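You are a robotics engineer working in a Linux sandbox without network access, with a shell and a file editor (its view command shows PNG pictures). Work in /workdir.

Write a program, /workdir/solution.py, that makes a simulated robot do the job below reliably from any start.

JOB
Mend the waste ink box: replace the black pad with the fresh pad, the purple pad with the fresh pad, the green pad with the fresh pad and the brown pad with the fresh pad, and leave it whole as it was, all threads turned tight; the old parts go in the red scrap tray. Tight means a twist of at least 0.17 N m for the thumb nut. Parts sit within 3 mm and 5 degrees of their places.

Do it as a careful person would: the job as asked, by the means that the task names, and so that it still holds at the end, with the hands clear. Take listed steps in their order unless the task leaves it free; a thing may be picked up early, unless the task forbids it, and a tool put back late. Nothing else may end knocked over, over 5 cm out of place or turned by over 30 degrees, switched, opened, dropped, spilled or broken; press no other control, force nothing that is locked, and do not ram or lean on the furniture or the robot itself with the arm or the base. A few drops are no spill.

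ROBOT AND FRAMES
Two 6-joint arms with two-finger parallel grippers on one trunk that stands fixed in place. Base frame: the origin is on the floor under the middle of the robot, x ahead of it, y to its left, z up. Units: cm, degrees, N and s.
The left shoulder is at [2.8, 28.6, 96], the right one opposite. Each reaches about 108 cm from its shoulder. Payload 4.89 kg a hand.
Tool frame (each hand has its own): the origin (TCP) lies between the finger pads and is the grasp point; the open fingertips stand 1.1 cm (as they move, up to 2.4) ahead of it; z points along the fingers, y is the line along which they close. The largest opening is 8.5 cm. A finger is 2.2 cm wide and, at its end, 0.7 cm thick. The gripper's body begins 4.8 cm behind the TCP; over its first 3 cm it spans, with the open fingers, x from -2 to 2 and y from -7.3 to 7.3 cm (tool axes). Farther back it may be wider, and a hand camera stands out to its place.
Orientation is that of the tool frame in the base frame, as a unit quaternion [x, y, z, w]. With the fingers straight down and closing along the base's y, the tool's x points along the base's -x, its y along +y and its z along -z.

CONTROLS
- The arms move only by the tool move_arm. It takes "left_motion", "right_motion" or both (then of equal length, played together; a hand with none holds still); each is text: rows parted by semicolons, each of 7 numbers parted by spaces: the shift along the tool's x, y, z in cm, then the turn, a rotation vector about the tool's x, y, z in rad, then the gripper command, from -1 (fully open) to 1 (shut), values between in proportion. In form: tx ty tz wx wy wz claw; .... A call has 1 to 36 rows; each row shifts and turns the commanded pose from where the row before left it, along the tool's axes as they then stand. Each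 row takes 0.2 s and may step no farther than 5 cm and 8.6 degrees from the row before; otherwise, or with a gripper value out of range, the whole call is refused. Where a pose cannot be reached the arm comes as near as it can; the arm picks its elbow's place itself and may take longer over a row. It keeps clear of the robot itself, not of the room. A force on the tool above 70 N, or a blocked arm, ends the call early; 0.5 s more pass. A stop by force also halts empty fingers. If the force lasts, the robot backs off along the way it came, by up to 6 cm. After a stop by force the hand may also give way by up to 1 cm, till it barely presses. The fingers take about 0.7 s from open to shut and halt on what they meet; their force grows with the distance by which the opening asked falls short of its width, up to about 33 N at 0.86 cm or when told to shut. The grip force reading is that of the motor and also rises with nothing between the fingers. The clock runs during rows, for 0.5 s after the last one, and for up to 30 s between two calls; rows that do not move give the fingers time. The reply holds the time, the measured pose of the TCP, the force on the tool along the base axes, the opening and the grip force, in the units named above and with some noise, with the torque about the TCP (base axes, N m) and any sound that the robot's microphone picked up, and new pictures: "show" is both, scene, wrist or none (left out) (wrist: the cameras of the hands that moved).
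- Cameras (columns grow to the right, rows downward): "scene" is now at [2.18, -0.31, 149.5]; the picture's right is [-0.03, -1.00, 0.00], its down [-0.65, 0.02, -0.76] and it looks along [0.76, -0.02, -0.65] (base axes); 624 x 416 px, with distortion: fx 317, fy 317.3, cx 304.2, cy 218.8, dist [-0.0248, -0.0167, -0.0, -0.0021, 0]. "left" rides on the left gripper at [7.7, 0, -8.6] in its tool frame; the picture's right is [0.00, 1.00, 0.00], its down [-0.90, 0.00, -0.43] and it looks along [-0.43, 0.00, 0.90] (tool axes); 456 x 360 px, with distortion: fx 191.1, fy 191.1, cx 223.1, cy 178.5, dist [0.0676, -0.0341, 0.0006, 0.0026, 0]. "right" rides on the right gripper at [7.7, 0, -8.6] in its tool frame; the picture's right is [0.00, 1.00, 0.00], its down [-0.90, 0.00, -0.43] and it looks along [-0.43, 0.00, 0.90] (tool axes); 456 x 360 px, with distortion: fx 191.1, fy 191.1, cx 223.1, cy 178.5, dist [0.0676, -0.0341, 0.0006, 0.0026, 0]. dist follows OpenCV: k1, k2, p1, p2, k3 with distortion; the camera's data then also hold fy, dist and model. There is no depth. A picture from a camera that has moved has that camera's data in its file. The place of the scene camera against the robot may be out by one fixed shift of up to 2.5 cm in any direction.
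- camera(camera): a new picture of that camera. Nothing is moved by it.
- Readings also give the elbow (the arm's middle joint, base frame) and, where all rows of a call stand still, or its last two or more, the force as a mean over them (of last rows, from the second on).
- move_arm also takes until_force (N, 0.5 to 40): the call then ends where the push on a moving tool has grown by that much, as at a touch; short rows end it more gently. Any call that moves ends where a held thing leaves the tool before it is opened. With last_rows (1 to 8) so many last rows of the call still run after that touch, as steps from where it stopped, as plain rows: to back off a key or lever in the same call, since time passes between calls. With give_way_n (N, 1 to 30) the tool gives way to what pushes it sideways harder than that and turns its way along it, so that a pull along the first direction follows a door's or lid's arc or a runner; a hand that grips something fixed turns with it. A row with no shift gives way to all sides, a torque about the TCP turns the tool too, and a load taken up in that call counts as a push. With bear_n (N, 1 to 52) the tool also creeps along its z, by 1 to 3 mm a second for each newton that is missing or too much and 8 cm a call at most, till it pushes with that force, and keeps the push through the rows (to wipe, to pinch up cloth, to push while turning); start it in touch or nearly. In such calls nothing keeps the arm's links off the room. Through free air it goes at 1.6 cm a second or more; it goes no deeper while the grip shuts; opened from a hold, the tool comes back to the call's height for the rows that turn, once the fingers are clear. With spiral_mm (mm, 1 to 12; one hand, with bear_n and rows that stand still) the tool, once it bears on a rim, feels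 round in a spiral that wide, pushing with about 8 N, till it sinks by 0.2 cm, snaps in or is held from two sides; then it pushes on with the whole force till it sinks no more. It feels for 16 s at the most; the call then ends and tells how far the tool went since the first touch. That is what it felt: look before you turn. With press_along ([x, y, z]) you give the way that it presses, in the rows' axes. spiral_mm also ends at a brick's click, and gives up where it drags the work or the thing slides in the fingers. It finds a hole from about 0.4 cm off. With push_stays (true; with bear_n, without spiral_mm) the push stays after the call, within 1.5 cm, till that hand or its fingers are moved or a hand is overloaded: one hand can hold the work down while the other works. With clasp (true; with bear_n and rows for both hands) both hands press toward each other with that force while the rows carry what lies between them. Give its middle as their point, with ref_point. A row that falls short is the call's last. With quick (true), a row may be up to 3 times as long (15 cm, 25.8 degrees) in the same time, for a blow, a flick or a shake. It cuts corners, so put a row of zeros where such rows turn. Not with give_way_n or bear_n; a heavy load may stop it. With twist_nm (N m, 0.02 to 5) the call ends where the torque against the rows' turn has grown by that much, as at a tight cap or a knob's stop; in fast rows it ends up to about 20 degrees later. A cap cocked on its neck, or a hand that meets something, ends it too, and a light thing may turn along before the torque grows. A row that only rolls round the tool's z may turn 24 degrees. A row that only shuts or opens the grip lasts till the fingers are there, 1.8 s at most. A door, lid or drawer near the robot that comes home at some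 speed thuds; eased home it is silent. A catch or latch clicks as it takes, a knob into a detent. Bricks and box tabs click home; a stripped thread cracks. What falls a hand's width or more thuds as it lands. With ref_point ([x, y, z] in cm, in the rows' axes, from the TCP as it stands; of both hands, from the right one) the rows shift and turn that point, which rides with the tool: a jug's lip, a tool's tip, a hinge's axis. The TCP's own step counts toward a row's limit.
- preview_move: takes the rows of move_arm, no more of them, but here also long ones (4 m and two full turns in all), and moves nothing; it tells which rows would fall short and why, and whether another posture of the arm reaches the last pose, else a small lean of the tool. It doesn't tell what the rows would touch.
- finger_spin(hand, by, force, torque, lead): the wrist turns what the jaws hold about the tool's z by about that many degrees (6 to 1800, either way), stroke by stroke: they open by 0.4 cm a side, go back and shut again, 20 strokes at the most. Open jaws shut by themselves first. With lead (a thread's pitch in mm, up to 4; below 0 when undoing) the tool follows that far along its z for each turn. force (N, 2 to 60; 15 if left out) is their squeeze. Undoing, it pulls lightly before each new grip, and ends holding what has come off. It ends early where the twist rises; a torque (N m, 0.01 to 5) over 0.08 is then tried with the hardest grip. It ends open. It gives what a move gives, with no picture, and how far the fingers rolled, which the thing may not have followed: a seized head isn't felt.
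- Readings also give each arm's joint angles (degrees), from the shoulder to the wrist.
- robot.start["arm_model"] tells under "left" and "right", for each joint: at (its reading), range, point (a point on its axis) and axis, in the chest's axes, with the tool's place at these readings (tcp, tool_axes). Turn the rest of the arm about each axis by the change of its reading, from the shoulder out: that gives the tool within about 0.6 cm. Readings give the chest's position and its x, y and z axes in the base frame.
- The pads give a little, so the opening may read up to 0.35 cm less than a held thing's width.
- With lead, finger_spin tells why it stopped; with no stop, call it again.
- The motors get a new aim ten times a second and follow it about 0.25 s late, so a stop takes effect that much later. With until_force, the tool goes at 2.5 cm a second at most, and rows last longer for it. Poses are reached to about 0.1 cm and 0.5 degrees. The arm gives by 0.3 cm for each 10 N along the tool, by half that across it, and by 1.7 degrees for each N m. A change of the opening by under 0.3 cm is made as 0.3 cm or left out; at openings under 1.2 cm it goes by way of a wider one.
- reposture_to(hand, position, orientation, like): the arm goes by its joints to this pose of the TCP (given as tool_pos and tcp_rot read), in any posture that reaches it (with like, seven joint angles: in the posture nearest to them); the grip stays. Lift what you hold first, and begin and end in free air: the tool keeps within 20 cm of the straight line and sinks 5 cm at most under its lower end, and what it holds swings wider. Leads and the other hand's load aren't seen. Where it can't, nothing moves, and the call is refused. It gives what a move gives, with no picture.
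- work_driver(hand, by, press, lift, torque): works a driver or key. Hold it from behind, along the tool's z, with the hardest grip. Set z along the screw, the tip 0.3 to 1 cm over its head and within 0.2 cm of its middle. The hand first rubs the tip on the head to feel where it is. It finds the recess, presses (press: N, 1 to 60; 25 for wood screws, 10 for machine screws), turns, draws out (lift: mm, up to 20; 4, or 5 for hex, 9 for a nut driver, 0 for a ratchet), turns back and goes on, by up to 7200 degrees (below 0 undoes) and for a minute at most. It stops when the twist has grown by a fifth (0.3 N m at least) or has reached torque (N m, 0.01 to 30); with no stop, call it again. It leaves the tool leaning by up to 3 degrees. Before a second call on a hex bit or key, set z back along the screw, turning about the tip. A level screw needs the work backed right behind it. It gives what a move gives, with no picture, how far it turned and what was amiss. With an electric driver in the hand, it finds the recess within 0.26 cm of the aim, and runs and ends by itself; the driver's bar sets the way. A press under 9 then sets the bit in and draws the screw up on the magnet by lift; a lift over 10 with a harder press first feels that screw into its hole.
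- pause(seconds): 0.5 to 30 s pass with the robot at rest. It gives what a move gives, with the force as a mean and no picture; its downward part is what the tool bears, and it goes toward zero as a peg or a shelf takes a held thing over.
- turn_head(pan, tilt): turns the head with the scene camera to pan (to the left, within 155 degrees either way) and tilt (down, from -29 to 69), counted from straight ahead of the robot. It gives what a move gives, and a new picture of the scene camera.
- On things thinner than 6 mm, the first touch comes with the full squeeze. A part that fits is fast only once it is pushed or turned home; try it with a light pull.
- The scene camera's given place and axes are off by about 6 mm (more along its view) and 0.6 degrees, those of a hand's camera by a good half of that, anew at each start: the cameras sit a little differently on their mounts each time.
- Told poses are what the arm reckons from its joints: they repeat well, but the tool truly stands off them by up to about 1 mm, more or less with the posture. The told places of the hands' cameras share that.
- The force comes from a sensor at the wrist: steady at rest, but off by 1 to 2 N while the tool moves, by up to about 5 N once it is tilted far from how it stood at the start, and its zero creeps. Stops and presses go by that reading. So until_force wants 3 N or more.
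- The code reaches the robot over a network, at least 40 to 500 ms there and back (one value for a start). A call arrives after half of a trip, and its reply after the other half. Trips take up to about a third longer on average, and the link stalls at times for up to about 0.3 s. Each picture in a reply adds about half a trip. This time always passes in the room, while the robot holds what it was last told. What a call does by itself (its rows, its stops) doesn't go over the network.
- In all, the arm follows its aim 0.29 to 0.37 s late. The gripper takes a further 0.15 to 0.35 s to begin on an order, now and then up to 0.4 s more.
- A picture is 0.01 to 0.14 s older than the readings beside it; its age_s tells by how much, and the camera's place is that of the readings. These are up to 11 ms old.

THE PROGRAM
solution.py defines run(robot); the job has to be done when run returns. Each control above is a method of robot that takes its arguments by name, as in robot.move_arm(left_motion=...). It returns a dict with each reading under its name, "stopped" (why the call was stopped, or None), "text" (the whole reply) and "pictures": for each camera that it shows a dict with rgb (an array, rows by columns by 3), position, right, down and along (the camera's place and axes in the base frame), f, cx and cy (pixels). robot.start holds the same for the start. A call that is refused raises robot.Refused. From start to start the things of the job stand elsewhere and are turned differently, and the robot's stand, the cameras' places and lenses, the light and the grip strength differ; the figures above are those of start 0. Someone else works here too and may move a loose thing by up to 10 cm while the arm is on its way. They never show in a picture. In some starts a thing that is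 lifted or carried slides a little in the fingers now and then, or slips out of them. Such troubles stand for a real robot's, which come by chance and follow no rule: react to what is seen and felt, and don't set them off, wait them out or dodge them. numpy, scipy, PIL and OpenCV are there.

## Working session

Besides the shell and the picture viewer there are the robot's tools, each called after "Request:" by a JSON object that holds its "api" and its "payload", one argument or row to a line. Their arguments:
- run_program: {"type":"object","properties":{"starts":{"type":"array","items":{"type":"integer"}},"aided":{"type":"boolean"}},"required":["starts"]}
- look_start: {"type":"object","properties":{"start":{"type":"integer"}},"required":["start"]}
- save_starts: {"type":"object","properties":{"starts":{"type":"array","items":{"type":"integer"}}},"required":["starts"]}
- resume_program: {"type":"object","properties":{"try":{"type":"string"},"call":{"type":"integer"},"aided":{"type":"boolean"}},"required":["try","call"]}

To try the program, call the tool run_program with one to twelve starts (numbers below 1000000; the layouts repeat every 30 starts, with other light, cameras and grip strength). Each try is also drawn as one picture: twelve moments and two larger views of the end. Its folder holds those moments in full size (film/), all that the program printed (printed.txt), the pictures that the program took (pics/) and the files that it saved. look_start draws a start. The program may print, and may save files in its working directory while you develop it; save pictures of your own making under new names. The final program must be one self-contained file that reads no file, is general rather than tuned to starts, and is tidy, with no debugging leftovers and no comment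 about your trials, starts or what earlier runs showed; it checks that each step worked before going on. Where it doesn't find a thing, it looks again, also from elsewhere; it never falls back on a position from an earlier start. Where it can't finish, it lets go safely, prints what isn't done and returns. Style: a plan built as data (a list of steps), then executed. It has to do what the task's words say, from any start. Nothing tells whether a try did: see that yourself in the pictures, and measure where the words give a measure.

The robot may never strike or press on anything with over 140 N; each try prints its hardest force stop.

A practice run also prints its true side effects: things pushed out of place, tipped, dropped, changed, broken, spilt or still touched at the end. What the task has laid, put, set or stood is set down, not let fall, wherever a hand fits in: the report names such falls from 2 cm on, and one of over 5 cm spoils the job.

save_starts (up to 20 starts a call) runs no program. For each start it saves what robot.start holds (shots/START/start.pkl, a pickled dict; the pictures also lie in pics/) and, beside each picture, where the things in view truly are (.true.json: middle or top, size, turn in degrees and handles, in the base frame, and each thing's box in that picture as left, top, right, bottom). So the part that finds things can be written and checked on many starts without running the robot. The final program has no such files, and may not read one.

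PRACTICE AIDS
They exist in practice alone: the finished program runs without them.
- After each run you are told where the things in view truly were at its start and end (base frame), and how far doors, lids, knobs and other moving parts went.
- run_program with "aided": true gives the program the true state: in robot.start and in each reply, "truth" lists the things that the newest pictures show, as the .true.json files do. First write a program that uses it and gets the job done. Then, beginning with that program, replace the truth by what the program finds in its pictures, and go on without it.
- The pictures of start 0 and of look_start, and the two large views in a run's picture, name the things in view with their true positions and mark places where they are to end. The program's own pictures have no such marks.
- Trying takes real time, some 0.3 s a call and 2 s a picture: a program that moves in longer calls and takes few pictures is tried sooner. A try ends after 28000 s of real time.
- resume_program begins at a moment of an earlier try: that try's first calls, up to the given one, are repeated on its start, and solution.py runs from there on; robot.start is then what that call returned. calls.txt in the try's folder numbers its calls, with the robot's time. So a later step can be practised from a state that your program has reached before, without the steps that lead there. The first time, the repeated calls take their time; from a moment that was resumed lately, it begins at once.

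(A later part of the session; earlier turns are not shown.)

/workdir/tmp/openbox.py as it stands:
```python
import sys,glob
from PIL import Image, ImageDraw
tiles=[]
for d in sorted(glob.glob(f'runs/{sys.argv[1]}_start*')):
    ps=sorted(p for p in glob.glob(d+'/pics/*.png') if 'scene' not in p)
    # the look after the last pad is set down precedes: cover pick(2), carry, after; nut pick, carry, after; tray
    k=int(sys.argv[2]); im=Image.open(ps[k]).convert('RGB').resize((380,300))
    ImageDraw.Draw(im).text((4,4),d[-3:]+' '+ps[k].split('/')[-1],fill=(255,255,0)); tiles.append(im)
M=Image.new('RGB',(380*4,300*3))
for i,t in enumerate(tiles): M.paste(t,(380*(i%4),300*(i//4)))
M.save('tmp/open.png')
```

View /workdir/tmp/open.png

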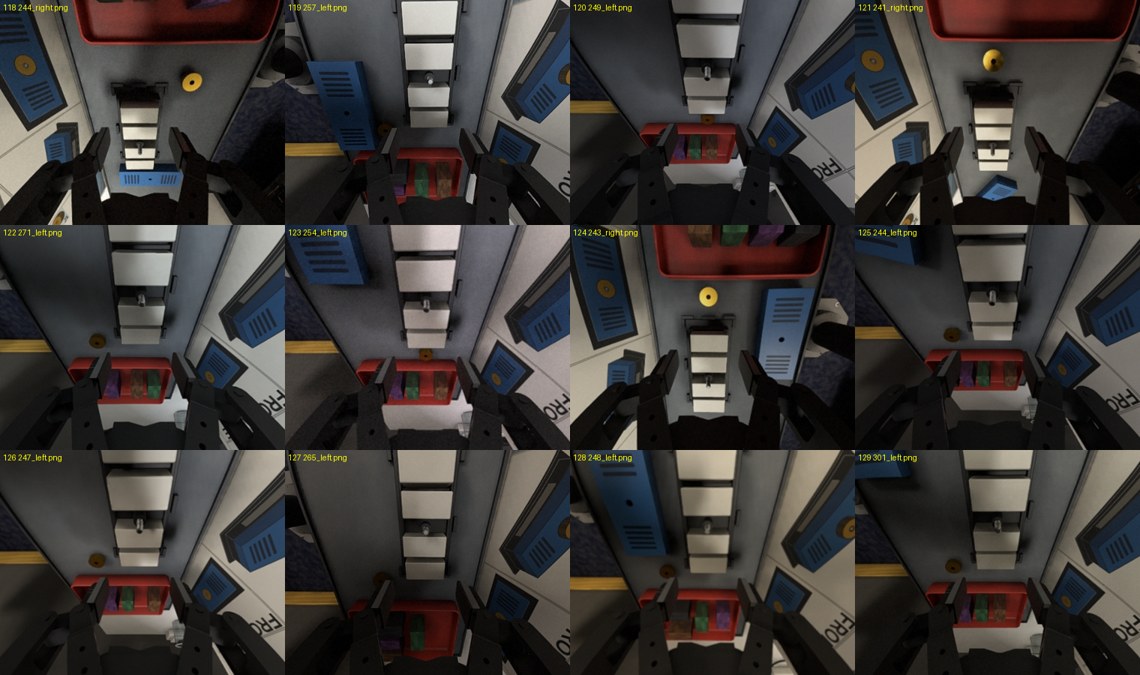

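View /workdir/tmp/m129.png

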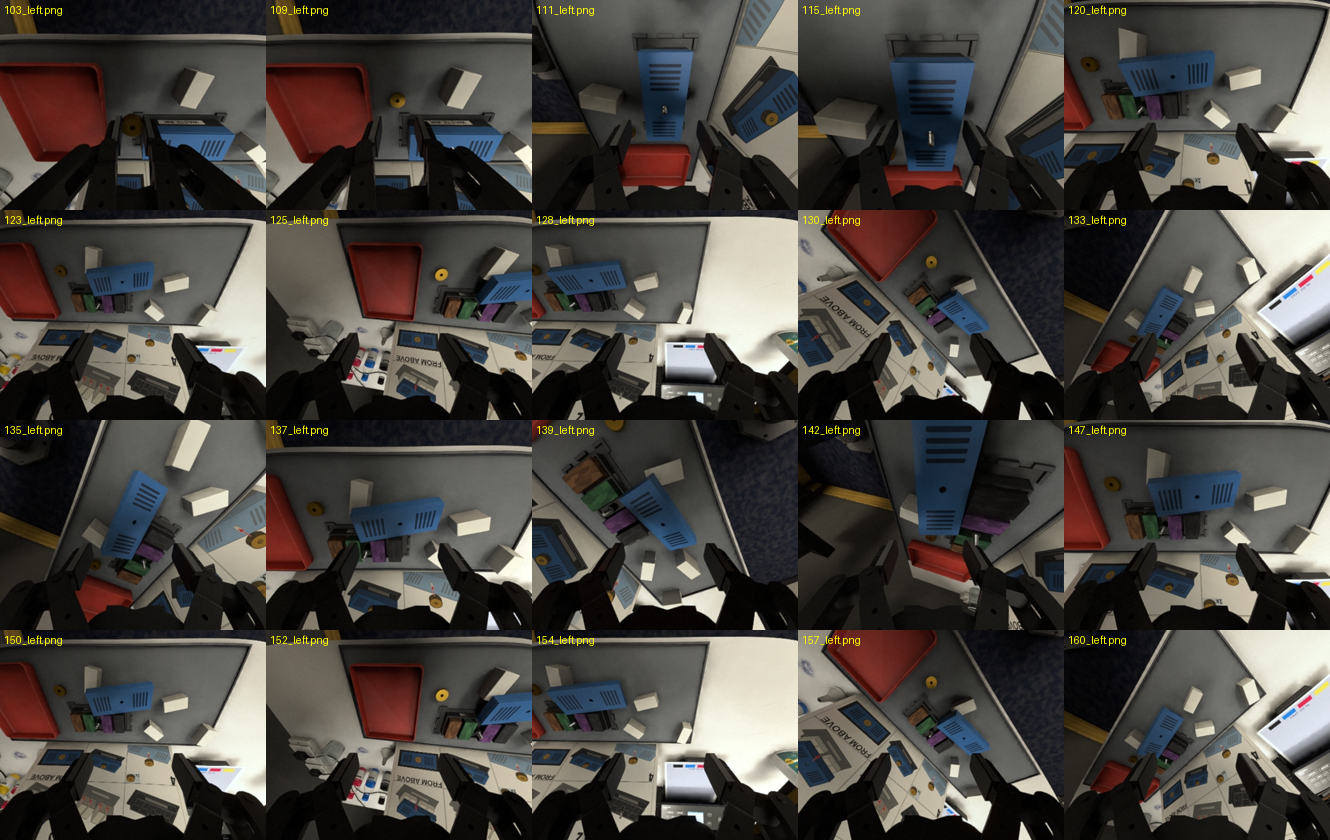

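Request:
{"api": "run_program", "payload": {
  "starts": [130,131,132,133,134,135,136,137,138,139,140,141],
  "aided": false
}}

```text
start 130: the program ran to its end; ended at 708 s after 310 calls; force stops 0; side effects: none; picture: runs/033_start130/film.png
truly, at the start (base frame, cm): fresh pad middle [87.7, 9.0, 76.5], turned 20.0 degrees; fresh pad middle [73.7, -6.7, 76.5], turned 26.0 degrees; fresh pad middle [74.1, 1.5, 76.5], turned -142.0 degrees; fresh pad middle [74.4, 15.6, 76.5], turned 6.0 degrees; box cover middle [86.7, -8.0, 78.2], turned -90.0 degrees; thumb nut middle [86.7, -8.0, 80.0], turned -90.0 degrees; red scrap tray top [83.2, -29.0, 75.0], turned -90.0 degrees; scrap tray middle [83.2, -29.0, 76.0], turned -90.0 degrees
truly, at the end (base frame, cm): fresh pad middle [86.7, -13.3, 76.9], turned 90.0 degrees; fresh pad middle [86.7, -2.7, 76.9], turned 90.0 degrees; box cover middle [86.6, -8.1, 78.2], turned -90.0 degrees; thumb nut middle [86.7, -8.0, 80.0], turned 158.0 degrees; black pad middle [76.8, -27.8, 76.9], turned 180.0 degrees; purple pad middle [80.4, -27.8, 76.9], turned -180.0 degrees; green pad middle [84.0, -27.8, 76.9], turned 180.0 degrees; brown pad middle [87.5, -27.8, 76.9], turned -180.0 degrees; red scrap tray top [83.2, -29.0, 75.0], turned -90.0 degrees
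truly, parts that move: start key slides from 0 (shut) to 1 (open) mm: -0 at the start, -0 to -0 on the way, -0 at the end; stop key slides from 0 (shut) to 1 (open) mm: -0 at the start, -0 to -0 on the way, -0 at the end; control panel turns from 0 (shut) to 72 (open) degrees: 57 at the start, 57 to 57 on the way, 57 at the end; output tray slides from 0 (shut) to 160 (open) mm: 160 at the start, 160 to 160 on the way, 160 at the end
The box is mended.

start 131: the program ran to its end; ended at 673 s after 328 calls; force stops 0; side effects: none; picture: runs/033_start131/film.png
truly, at the start (base frame, cm): fresh pad middle [70.4, -5.8, 76.5], turned -61.0 degrees; fresh pad middle [77.3, 20.9, 76.5], turned 16.0 degrees; fresh pad middle [68.5, 20.5, 76.5], turned -151.0 degrees; fresh pad middle [86.4, 23.2, 76.5], turned -87.0 degrees; box cover middle [81.7, -3.0, 78.2], turned -90.0 degrees; thumb nut middle [81.7, -3.0, 80.0], turned -90.0 degrees; red scrap tray top [78.2, -24.0, 75.0], turned -90.0 degrees; scrap tray middle [78.2, -24.0, 76.0], turned -90.0 degrees; grey job board middle [78.2, -3.0, 74.7], turned -90.0 degrees; waste ink box middle [81.7, -3.0, 77.6], turned -90.0 degrees; waste ink beaker middle [97.0, -46.5, 77.8], turned -90.0 degrees
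truly, at the end (base frame, cm): fresh pad middle [81.8, -0.9, 76.9], turned 89.0 degrees; fresh pad middle [81.7, -5.2, 76.9], turned 89.0 degrees; fresh pad middle [81.8, 2.3, 76.9], turned -91.0 degrees; fresh pad middle [81.7, -8.3, 76.9], turned -91.0 degrees; box cover middle [81.8, -3.1, 78.2], turned -91.0 degrees; thumb nut middle [81.7, -3.0, 80.0], turned -157.0 degrees; black pad middle [75.5, -19.9, 76.9], turned -90.0 degrees; purple pad middle [80.4, -22.7, 76.9], turned -180.0 degrees; green pad middle [84.6, -22.7, 76.9], turned -180.0 degrees; brown pad middle [76.8, -27.6, 76.9], turned -89.0 degrees; red scrap tray top [78.2, -24.0, 75.0], turned -90.0 degrees; scrap tray middle [78.2, -24.0, 76.0], turned -90.0 degrees
truly, parts that move: control panel turns from 0 (shut) to 72 (open) degrees: 57 at the start, 57 to 57 on the way, 57 at the end; output tray slides from 0 (shut) to 160 (open) mm: 160 at the start, 160 to 160 on the way, 160 at the end
The box is mended.

start 132: the program ran to its end; ended at 678 s after 315 calls; force stops 0; side effects: none; picture: runs/033_start132/film.png
truly, at the start (base frame, cm): fresh pad middle [68.8, 18.8, 76.5], turned 98.0 degrees; fresh pad middle [80.4, 26.0, 76.5], turned -163.0 degrees; fresh pad middle [76.4, 34.1, 76.5], turned 18.0 degrees; fresh pad middle [67.1, 28.2, 76.5], turned 87.0 degrees; box cover middle [76.7, 7.0, 78.2], turned -90.0 degrees; thumb nut middle [76.7, 7.0, 80.0], turned -90.0 degrees; red scrap tray top [73.2, -14.0, 75.0], turned -90.0 degrees; scrap tray middle [73.2, -14.0, 76.0], turned -90.0 degrees; grey job board middle [73.2, 7.0, 74.7], turned -90.0 degrees; waste ink box middle [76.7, 7.0, 77.6], turned -90.0 degrees; waste ink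 box leaflet middle [91.5, 7.8, 87.2], turned -90.0 degrees; funnel middle [92.5, -16.5, 76.9], turned -70.0 degrees
truly, at the end (base frame, cm): box cover middle [76.7, 6.9, 78.2], turned -91.0 degrees; thumb nut middle [76.7, 7.0, 80.0], turned -159.0 degrees; black pad middle [70.5, -9.9, 76.9], turned -90.0 degrees; purple pad middle [75.3, -12.8, 76.9], turned 0.0 degrees; green pad middle [78.8, -12.6, 76.9], turned 0.0 degrees; brown pad middle [71.2, -17.5, 76.9], turned -90.0 degrees; red scrap tray top [73.2, -14.0, 75.0], turned -90.0 degrees
truly, parts that move: start key slides from 0 (shut) to 1 (open) mm: -0 at the start, -0 to -0 on the way, -0 at the end; control panel turns from 0 (shut) to 72 (open) degrees: 57 at the start, 57 to 57 on the way, 57 at the end; output tray slides from 0 (shut) to 160 (open) mm: 160 at the start, 160 to 160 on the way, 160 at the end
The box is mended.

start 133: the program ran to its end; ended at 773 s after 326 calls; force stops 0; side effects: none; picture: runs/033_start133/film.png
truly, at the start (base frame, cm): fresh pad middle [82.2, 7.9, 76.5], turned -162.0 degrees; fresh pad middle [87.4, 15.8, 76.5], turned 86.0 degrees; fresh pad middle [72.8, 17.1, 76.5], turned -8.0 degrees; fresh pad middle [79.3, -5.0, 76.5], turned -1.0 degrees; box cover middle [86.7, -8.0, 78.2], turned -90.0 degrees; thumb nut middle [86.7, -8.0, 80.0], turned -90.0 degrees; red scrap tray top [83.2, -29.0, 75.0], turned -90.0 degrees; scrap tray middle [83.2, -29.0, 76.0], turned -90.0 degrees
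truly, at the end (base frame, cm): fresh pad middle [86.5, -2.8, 76.9], turned -90.0 degrees; fresh pad middle [86.6, -13.4, 76.9], turned 91.0 degrees; box cover middle [86.5, -8.0, 78.2], turned -89.0 degrees; thumb nut middle [86.6, -8.1, 80.0], turned 170.0 degrees; black pad middle [77.0, -28.0, 76.9], turned 180.0 degrees; purple pad middle [80.6, -27.9, 76.9], turned -180.0 degrees; green pad middle [84.1, -27.9, 76.9], turned -180.0 degrees; brown pad middle [87.7, -27.9, 76.9], turned -180.0 degrees
truly, parts that move: control panel turns from 0 (shut) to 72 (open) degrees: 57 at the start, 57 to 57 on the way, 57 at the end; output tray slides from 0 (shut) to 160 (open) mm: 160 at the start, 160 to 160 on the way, 160 at the end
The box is mended.

start 134: the program ran to its end; ended at 789 s after 314 calls; force stops 0; side effects: none; picture: runs/033_start134/film.png
truly, at the start (base frame, cm): fresh pad middle [64.4, 6.9, 76.5], turned 25.0 degrees; fresh pad middle [80.6, 20.6, 76.5], turned 29.0 degrees; fresh pad middle [69.4, 32.9, 76.5], turned 171.0 degrees; fresh pad middle [68.3, 16.5, 76.5], turned -133.0 degrees; box cover middle [76.7, 7.0, 78.2], turned -90.0 degrees; thumb nut middle [76.7, 7.0, 80.0], turned -90.0 degrees; red scrap tray top [73.2, -14.0, 75.0], turned -90.0 degrees; scrap tray middle [73.2, -14.0, 76.0], turned -90.0 degrees; waste ink box middle [76.7, 7.0, 77.6], turned -90.0 degrees; grey job board middle [73.2, 7.0, 74.7], turned -90.0 degrees; funnel middle [92.5, -16.5, 76.9], turned -70.0 degrees; waste ink box leaflet middle [91.5, 7.8, 87.2], turned -90.0 degrees; waste ink beaker middle [92.0, -36.5, 77.8], turned -90.0 degrees; magenta bottle cap middle [106.5, -28.9, 85.8], turned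 -84.0 degrees
truly, at the end (base frame, cm): box cover middle [76.7, 7.0, 78.2], turned -90.0 degrees; thumb nut middle [76.7, 7.0, 80.0], turned -153.0 degrees; black pad middle [70.5, -10.0, 76.9], turned -90.0 degrees; purple pad middle [75.3, -12.7, 76.9], turned 0.0 degrees; green pad middle [78.8, -12.7, 76.9], turned 0.0 degrees; brown pad middle [71.2, -17.4, 76.9], turned -90.0 degrees; red scrap tray top [73.2, -14.0, 75.0], turned -90.0 degrees
truly, parts that move: start key slides from 0 (shut) to 1 (open) mm: -0 at the start, -0 to -0 on the way, -0 at the end; feed key slides from 0 (shut) to 1 (open) mm: -0 at the start, -0 to -0 on the way, -0 at the end; stop key slides from 0 (shut) to 1 (open) mm: -0 at the start, -0 to -0 on the way, -0 at the end; control panel turns from 0 (shut) to 72 (open) degrees: 57 at the start, 57 to 57 on the way, 57 at the end; output tray slides from 0 (shut) to 160 (open) mm: 160 at the start, 160 to 160 on the way, 160 at the end; menu key slides from 0 (shut) to 1 (open) mm: -0 at the start, -0 to -0 on the way, -0 at the end; back key slides from 0 (shut) to 1 (open) mm: -0 at the start, -0 to -0 on the way, -0 at the end; scan key slides from 0 (shut) to 1 (open) mm: -0 at the start, -0 to -0 on the way, -0 at the end
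The box is mended.

start 135: the program ran to its end; ended at 757 s after 318 calls; force stops 0; side effects: none; picture: runs/033_start135/film.png
truly, at the start (base frame, cm): fresh pad middle [73.5, 1.1, 76.5], turned 109.0 degrees; fresh pad middle [69.4, 18.3, 76.5], turned -56.0 degrees; fresh pad middle [76.3, 19.9, 76.5], turned 176.0 degrees; fresh pad middle [74.2, 6.2, 76.5], turned 89.0 degrees; box cover middle [81.7, -8.0, 78.2], turned -90.0 degrees; thumb nut middle [81.7, -8.0, 80.0], turned -90.0 degrees; red scrap tray top [78.2, -29.0, 75.0], turned -90.0 degrees; scrap tray middle [78.2, -29.0, 76.0], turned -90.0 degrees; grey job board middle [78.2, -8.0, 74.7], turned -90.0 degrees; waste ink box middle [81.7, -8.0, 77.6], turned -90.0 degrees; funnel middle [97.5, -31.5, 76.9], turned -70.0 degrees; waste ink beaker middle [97.0, -51.5, 77.8], turned -90.0 degrees
truly, at the end (base frame, cm): fresh pad middle [81.6, -5.8, 76.9], turned 90.0 degrees; fresh pad middle [81.5, -10.3, 76.9], turned -90.0 degrees; fresh pad middle [81.5, -13.3, 76.9], turned -90.0 degrees; fresh pad middle [81.6, -2.6, 76.9], turned 90.0 degrees; box cover middle [81.6, -8.1, 78.2], turned -90.0 degrees; thumb nut middle [81.6, -8.0, 80.0], turned 174.0 degrees; black pad middle [71.8, -27.7, 76.9], turned 180.0 degrees; purple pad middle [75.5, -27.8, 76.9], turned 180.0 degrees; green pad middle [78.9, -27.8, 76.9], turned 180.0 degrees; brown pad middle [82.5, -27.8, 76.9], turned 180.0 degrees; red scrap tray top [78.2, -29.0, 75.0], turned -90.0 degrees; scrap tray middle [78.2, -29.0, 76.0], turned -90.0 degrees
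truly, parts that move: start key slides from 0 (shut) to 1 (open) mm: -0 at the start, -0 to -0 on the way, -0 at the end; stop key slides from 0 (shut) to 1 (open) mm: -0 at the start, -0 to -0 on the way, -0 at the end; control panel turns from 0 (shut) to 72 (open) degrees: 57 at the start, 57 to 57 on the way, 57 at the end; output tray slides from 0 (shut) to 160 (open) mm: 160 at the start, 160 to 160 on the way, 160 at the end; feed key slides from 0 (shut) to 1 (open) mm: -0 at the start, -0 to -0 on the way, -0 at the end; scan key slides from 0 (shut) to 1 (open) mm: -0 at the start, -0 to -0 on the way, -0 at the end
The box is mended.

start 136: the program ran to its end; ended at 689 s after 324 calls; force stops 0; side effects: none; picture: runs/033_start136/film.png
truly, at the start (base frame, cm): fresh pad middle [75.9, -2.1, 76.5], turned 90.0 degrees; fresh pad middle [91.6, 2.4, 76.5], turned -16.0 degrees; fresh pad middle [87.5, 13.7, 76.5], turned -74.0 degrees; fresh pad middle [75.8, 9.2, 76.5], turned -82.0 degrees; box cover middle [86.7, -13.0, 78.2], turned -90.0 degrees; thumb nut middle [86.7, -13.0, 80.0], turned -90.0 degrees; red scrap tray top [83.2, -34.0, 75.0], turned -90.0 degrees; scrap tray middle [83.2, -34.0, 76.0], turned -90.0 degrees
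truly, at the end (base frame, cm): fresh pad middle [86.6, -7.8, 76.9], turned 90.0 degrees; fresh pad middle [86.6, -15.2, 76.9], turned 90.0 degrees; fresh pad middle [86.7, -18.4, 76.9], turned -90.0 degrees; fresh pad middle [86.6, -10.9, 76.9], turned -90.0 degrees; box cover middle [86.7, -13.1, 78.2], turned -90.0 degrees; thumb nut middle [86.6, -13.0, 80.0], turned 180.0 degrees; black pad middle [76.8, -32.6, 76.9], turned -180.0 degrees; purple pad middle [80.4, -32.6, 76.9], turned -179.0 degrees; green pad middle [83.9, -32.6, 76.9], turned -179.0 degrees; brown pad middle [87.5, -32.6, 76.9], turned -179.0 degrees
truly, parts that move: control panel turns from 0 (shut) to 72 (open) degrees: 57 at the start, 57 to 57 on the way, 57 at the end; output tray slides from 0 (shut) to 160 (open) mm: 160 at the start, 160 to 160 on the way, 160 at the end; start key slides from 0 (shut) to 1 (open) mm: -0 at the start, -0 to -0 on the way, -0 at the end; ink key slides from 0 (shut) to 1 (open) mm: -0 at the start, -0 to -0 on the way, -0 at the end; clean key slides from 0 (shut) to 1 (open) mm: -0 at the start, -0 to -0 on the way, -0 at the end; test key slides from 0 (shut) to 1 (open) mm: -0 at the start, -0 to -0 on the way, -0 at the end
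The box is mended.

start 137: the program ran to its end; ended at 707 s after 316 calls; force stops 0; side effects: none; picture: runs/033_start137/film.png
truly, at the start (base frame, cm): fresh pad middle [71.3, 18.4, 76.5], turned -152.0 degrees; fresh pad middle [82.0, 14.5, 76.5], turned -114.0 degrees; fresh pad middle [86.9, 24.3, 76.5], turned 176.0 degrees; fresh pad middle [76.5, 21.1, 76.5], turned 169.0 degrees; box cover middle [81.7, 2.0, 78.2], turned -90.0 degrees; thumb nut middle [81.7, 2.0, 80.0], turned -90.0 degrees; red scrap tray top [78.2, -19.0, 75.0], turned -90.0 degrees; scrap tray middle [78.2, -19.0, 76.0], turned -90.0 degrees; grey job board middle [78.2, 2.0, 74.7], turned -90.0 degrees; waste ink box middle [81.7, 2.0, 77.6], turned -90.0 degrees
truly, at the end (base frame, cm): box cover middle [81.6, 2.1, 78.2], turned -90.0 degrees; thumb nut middle [81.7, 2.0, 80.0], turned -156.0 degrees; black pad middle [75.5, -15.2, 76.9], turned -90.0 degrees; purple pad middle [75.5, -19.3, 76.9], turned -89.0 degrees; green pad middle [80.4, -17.8, 76.9], turned -179.0 degrees; brown pad middle [83.9, -17.7, 76.9], turned -179.0 degrees; red scrap tray top [78.2, -19.0, 75.0], turned -90.0 degrees
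truly, parts that move: control panel turns from 0 (shut) to 72 (open) degrees: 57 at the start, 57 to 57 on the way, 57 at the end; output tray slides from 0 (shut) to 160 (open) mm: 160 at the start, 160 to 160 on the way, 160 at the end
The box is mended.

start 138: the program ran to its end; ended at 782 s after 314 calls; force stops 0; side effects: none; picture: runs/033_start138/film.png
truly, at the start (base frame, cm): fresh pad middle [75.7, 27.6, 76.5], turned -83.0 degrees; fresh pad middle [64.5, 24.6, 76.5], turned 100.0 degrees; fresh pad middle [69.4, 34.9, 76.5], turned -110.0 degrees; fresh pad middle [68.0, 7.2, 76.5], turned 44.0 degrees; box cover middle [76.7, 7.0, 78.2], turned -90.0 degrees; thumb nut middle [76.7, 7.0, 80.0], turned -90.0 degrees; red scrap tray top [73.2, -14.0, 75.0], turned -90.0 degrees; scrap tray middle [73.2, -14.0, 76.0], turned -90.0 degrees; grey job board middle [73.2, 7.0, 74.7], turned -90.0 degrees; waste ink box middle [76.7, 7.0, 77.6], turned -90.0 degrees
truly, at the end (base frame, cm): box cover middle [76.6, 7.0, 78.2], turned -90.0 degrees; thumb nut middle [76.6, 7.0, 80.0], turned -172.0 degrees; black pad middle [70.3, -9.9, 76.9], turned -91.0 degrees; purple pad middle [75.1, -12.6, 76.9], turned 0.0 degrees; green pad middle [78.7, -12.6, 76.9], turned 0.0 degrees; brown pad middle [70.2, -18.1, 76.9], turned -90.0 degrees; red scrap tray top [73.2, -14.0, 75.0], turned -90.0 degrees
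truly, parts that move: control panel turns from 0 (shut) to 72 (open) degrees: 57 at the start, 57 to 57 on the way, 57 at the end; output tray slides from 0 (shut) to 160 (open) mm: 160 at the start, 160 to 160 on the way, 160 at the end; start key slides from 0 (shut) to 1 (open) mm: -0 at the start, -0 to -0 on the way, -0 at the end; stop key slides from 0 (shut) to 1 (open) mm: -0 at the start, -0 to -0 on the way, -0 at the end; feed key slides from 0 (shut) to 1 (open) mm: -0 at the start, -0 to -0 on the way, -0 at the end; ink key slides from 0 (shut) to 1 (open) mm: -0 at the start, -0 to -0 on the way, -0 at the end; menu key slides from 0 (shut) to 1 (open) mm: -0 at the start, -0 to -0 on the way, -0 at the end; clean key slides from 0 (shut) to 1 (open) mm: -0 at the start, -0 to -0 on the way, -0 at the end
The box is mended.

start 139: the program ran to its end; ended at 759 s after 315 calls; force stops 0; side effects: none; picture: runs/033_start139/film.png
truly, at the start (base frame, cm): fresh pad middle [68.7, 28.5, 76.5], turned 39.0 degrees; fresh pad middle [85.7, 19.0, 76.5], turned -116.0 degrees; fresh pad middle [76.3, 29.9, 76.5], turned 136.0 degrees; fresh pad middle [73.5, 7.7, 76.5], turned 13.0 degrees; box cover middle [81.7, 2.0, 78.2], turned -90.0 degrees; thumb nut middle [81.7, 2.0, 80.0], turned -90.0 degrees; red scrap tray top [78.2, -19.0, 75.0], turned -90.0 degrees; scrap tray middle [78.2, -19.0, 76.0], turned -90.0 degrees; grey job board middle [78.2, 2.0, 74.7], turned -90.0 degrees; waste ink box middle [81.7, 2.0, 77.6], turned -90.0 degrees; waste ink box leaflet middle [96.5, 2.8, 87.2], turned -90.0 degrees
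truly, at the end (base frame, cm): box cover middle [81.6, 2.1, 78.2], turned -90.0 degrees; thumb nut middle [81.7, 2.0, 80.0], turned -155.0 degrees; black pad middle [75.5, -15.0, 76.9], turned -90.0 degrees; purple pad middle [74.7, -18.4, 76.9], turned -90.0 degrees; green pad middle [80.5, -17.6, 76.9], turned 0.0 degrees; brown pad middle [84.6, -17.6, 76.9], turned 180.0 degrees; red scrap tray top [78.2, -19.0, 75.0], turned -90.0 degrees
truly, parts that move: start key slides from 0 (shut) to 1 (open) mm: -0 at the start, -0 to -0 on the way, -0 at the end; stop key slides from 0 (shut) to 1 (open) mm: -0 at the start, -0 to -0 on the way, -0 at the end; control panel turns from 0 (shut) to 72 (open) degrees: 57 at the start, 57 to 57 on the way, 57 at the end; output tray slides from 0 (shut) to 160 (open) mm: 160 at the start, 160 to 160 on the way, 160 at the end; feed key slides from 0 (shut) to 1 (open) mm: -0 at the start, -0 to -0 on the way, -0 at the end; ink key slides from 0 (shut) to 1 (open) mm: -0 at the start, -0 to -0 on the way, -0 at the end; menu key slides from 0 (shut) to 1 (open) mm: -0 at the start, -0 to -0 on the way, -0 at the end; clean key slides from 0 (shut) to 1 (open) mm: -0 at the start, -0 to -0 on the way, -0 at the end
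The box is mended.

start 140: the program ran to its end; ended at 756 s after 314 calls; force stops 0; side effects: none; picture: runs/033_start140/film.png
truly, at the start (base frame, cm): fresh pad middle [82.2, 22.8, 76.5], turned 45.0 degrees; fresh pad middle [71.7, 23.6, 76.5], turned -60.0 degrees; fresh pad middle [71.7, 0.1, 76.5], turned -68.0 degrees; fresh pad middle [71.8, 9.4, 76.5], turned 6.0 degrees; box cover middle [81.7, 2.0, 78.2], turned -90.0 degrees; thumb nut middle [81.7, 2.0, 80.0], turned -90.0 degrees; red scrap tray top [78.2, -19.0, 75.0], turned -90.0 degrees; scrap tray middle [78.2, -19.0, 76.0], turned -90.0 degrees; grey job board middle [78.2, 2.0, 74.7], turned -90.0 degrees; waste ink box middle [81.7, 2.0, 77.6], turned -90.0 degrees
truly, at the end (base frame, cm): box cover middle [81.6, 2.0, 78.2], turned -91.0 degrees; thumb nut middle [81.7, 2.0, 80.0], turned -156.0 degrees; black pad middle [75.6, -15.0, 76.9], turned -90.0 degrees; purple pad middle [74.9, -18.4, 76.9], turned -90.0 degrees; green pad middle [80.5, -17.7, 76.9], turned 0.0 degrees; brown pad middle [84.6, -17.6, 76.9], turned 180.0 degrees; red scrap tray top [78.2, -19.0, 75.0], turned -90.0 degrees
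truly, parts that move: start key slides from 0 (shut) to 1 (open) mm: -0 at the start, -0 to -0 on the way, -0 at the end; feed key slides from 0 (shut) to 1 (open) mm: -0 at the start, -0 to -0 on the way, -0 at the end; control panel turns from 0 (shut) to 72 (open) degrees: 57 at the start, 57 to 57 on the way, 57 at the end; output tray slides from 0 (shut) to 160 (open) mm: 160 at the start, 160 to 160 on the way, 160 at the end
The box is mended.

start 141: the program ran to its end; ended at 693 s after 325 calls; force stops 0; side effects: none; picture: runs/033_start141/film.png
truly, at the start (base frame, cm): fresh pad middle [75.3, 17.0, 76.5], turned -69.0 degrees; fresh pad middle [72.1, 10.5, 76.5], turned -154.0 degrees; fresh pad middle [64.2, 15.2, 76.5], turned 31.0 degrees; fresh pad middle [65.4, -2.3, 76.5], turned -128.0 degrees; box cover middle [76.7, -8.0, 78.2], turned -90.0 degrees; thumb nut middle [76.7, -8.0, 80.0], turned -90.0 degrees; red scrap tray top [73.2, -29.0, 75.0], turned -90.0 degrees; scrap tray middle [73.2, -29.0, 76.0], turned -90.0 degrees; grey job board middle [73.2, -8.0, 74.7], turned -90.0 degrees; waste ink box middle [76.7, -8.0, 77.6], turned -90.0 degrees; waste ink box leaflet middle [91.5, -7.2, 87.2], turned -90.0 degrees; funnel middle [92.5, -31.5, 76.9], turned -70.0 degrees
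truly, at the end (base frame, cm): fresh pad middle [76.6, -5.7, 76.9], turned -91.0 degrees; box cover middle [76.7, -8.1, 78.2], turned -90.0 degrees; thumb nut middle [76.6, -8.0, 80.0], turned -157.0 degrees; black pad middle [66.6, -27.7, 76.9], turned -180.0 degrees; purple pad middle [70.3, -27.7, 76.9], turned 180.0 degrees; green pad middle [73.7, -27.6, 76.9], turned -180.0 degrees; brown pad middle [77.1, -27.7, 76.9], turned -180.0 degrees; red scrap tray top [73.2, -29.0, 75.0], turned -90.0 degrees; scrap tray middle [73.2, -29.0, 76.0], turned -90.0 degrees; spray bottle trigger middle [90.5, 58.6, 96.5], turned to -0.0 degrees (shut 0.0, open 20.0)
truly, parts that move: spray bottle trigger turns from 0 (shut) to 20 (open) degrees: -0 at the start, -0 to -0 on the way, -0 at the end; control panel turns from 0 (shut) to 72 (open) degrees: 57 at the start, 57 to 57 on the way, 57 at the end; output tray slides from 0 (shut) to 160 (open) mm: 160 at the start, 160 to 160 on the way, 160 at the end
While trying to fit a fresh pad in place of the purple one: the fresh pad slipped out of the fingers
The box is mended.
```

```bash
cd /workdir && python3 tmp/openbox.py 033 -9 && python3 -c "
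from PIL import Image; Image.open('tmp/open.png').resize((1140,675)).save('tmp/open.png')"
cmp solution.py runs/033_start141/solution.py && cmp solution.py runs/031_start106/solution.py && echo "final file = tested file"
grep -n "^import\|^from\|print(" solution.py; echo ---; grep -n -i "open(\|pickle\|truth\|imwrite\|\.save\|debug\|todo\|trial run\|start [0-9]\|earlier run\|\bspy\b\|time\.sleep" solution.py; echo ---; cat runs/03[123]_start*/printed.txt | sort | uniq -c
```

```text
final file = tested file
3:import itertools
4:from collections import namedtuple
5:from dataclasses import dataclass
6:from functools import lru_cache
8:import cv2
9:import numpy as np
10:from scipy.optimize import least_squares
11:from scipy.spatial.transform import Rotation
1796:                print(f"While trying to {step.aim}: {trouble}")
1805:                print(f"While giving up: {trouble}")
1838:            print("Not done: " + "; ".join(step.aim for step in PLAN[index:-1]) + ".")
1840:    print("The box is mended.")
---
---
     36 The box is mended.
      1 While trying to fit a fresh pad in place of the black one: the fresh pad slipped out of the fingers
      1 While trying to fit a fresh pad in place of the purple one: the fingers met something over the fresh pad
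      1 While trying to fit a fresh pad in place of the purple one: the fresh pad slipped out of the fingers
      1 While trying to screw the thumb nut on tight: the fingers didn't shut on the thumb nut as they should
      3 While trying to take the cover off: the cover slipped out of the fingers
      1 While trying to take the cover off: the fingers met something over the cover
      1 While trying to take the thumb nut off: the thumb nut slipped out of the fingers
```

View /workdir/tmp/open.png

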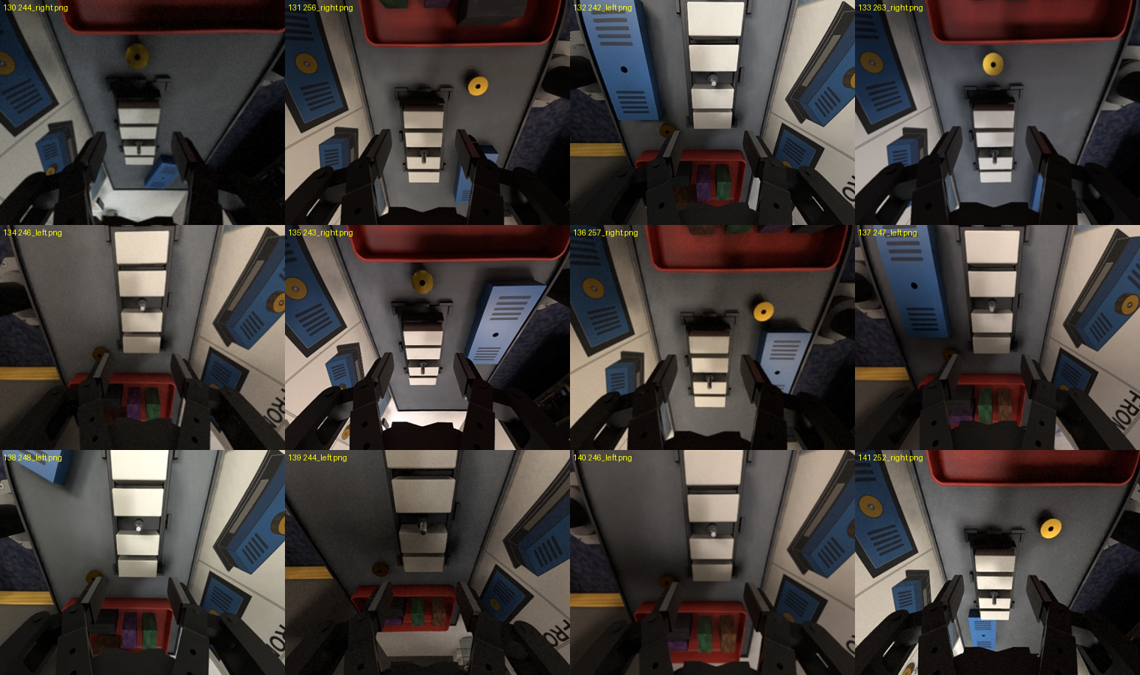

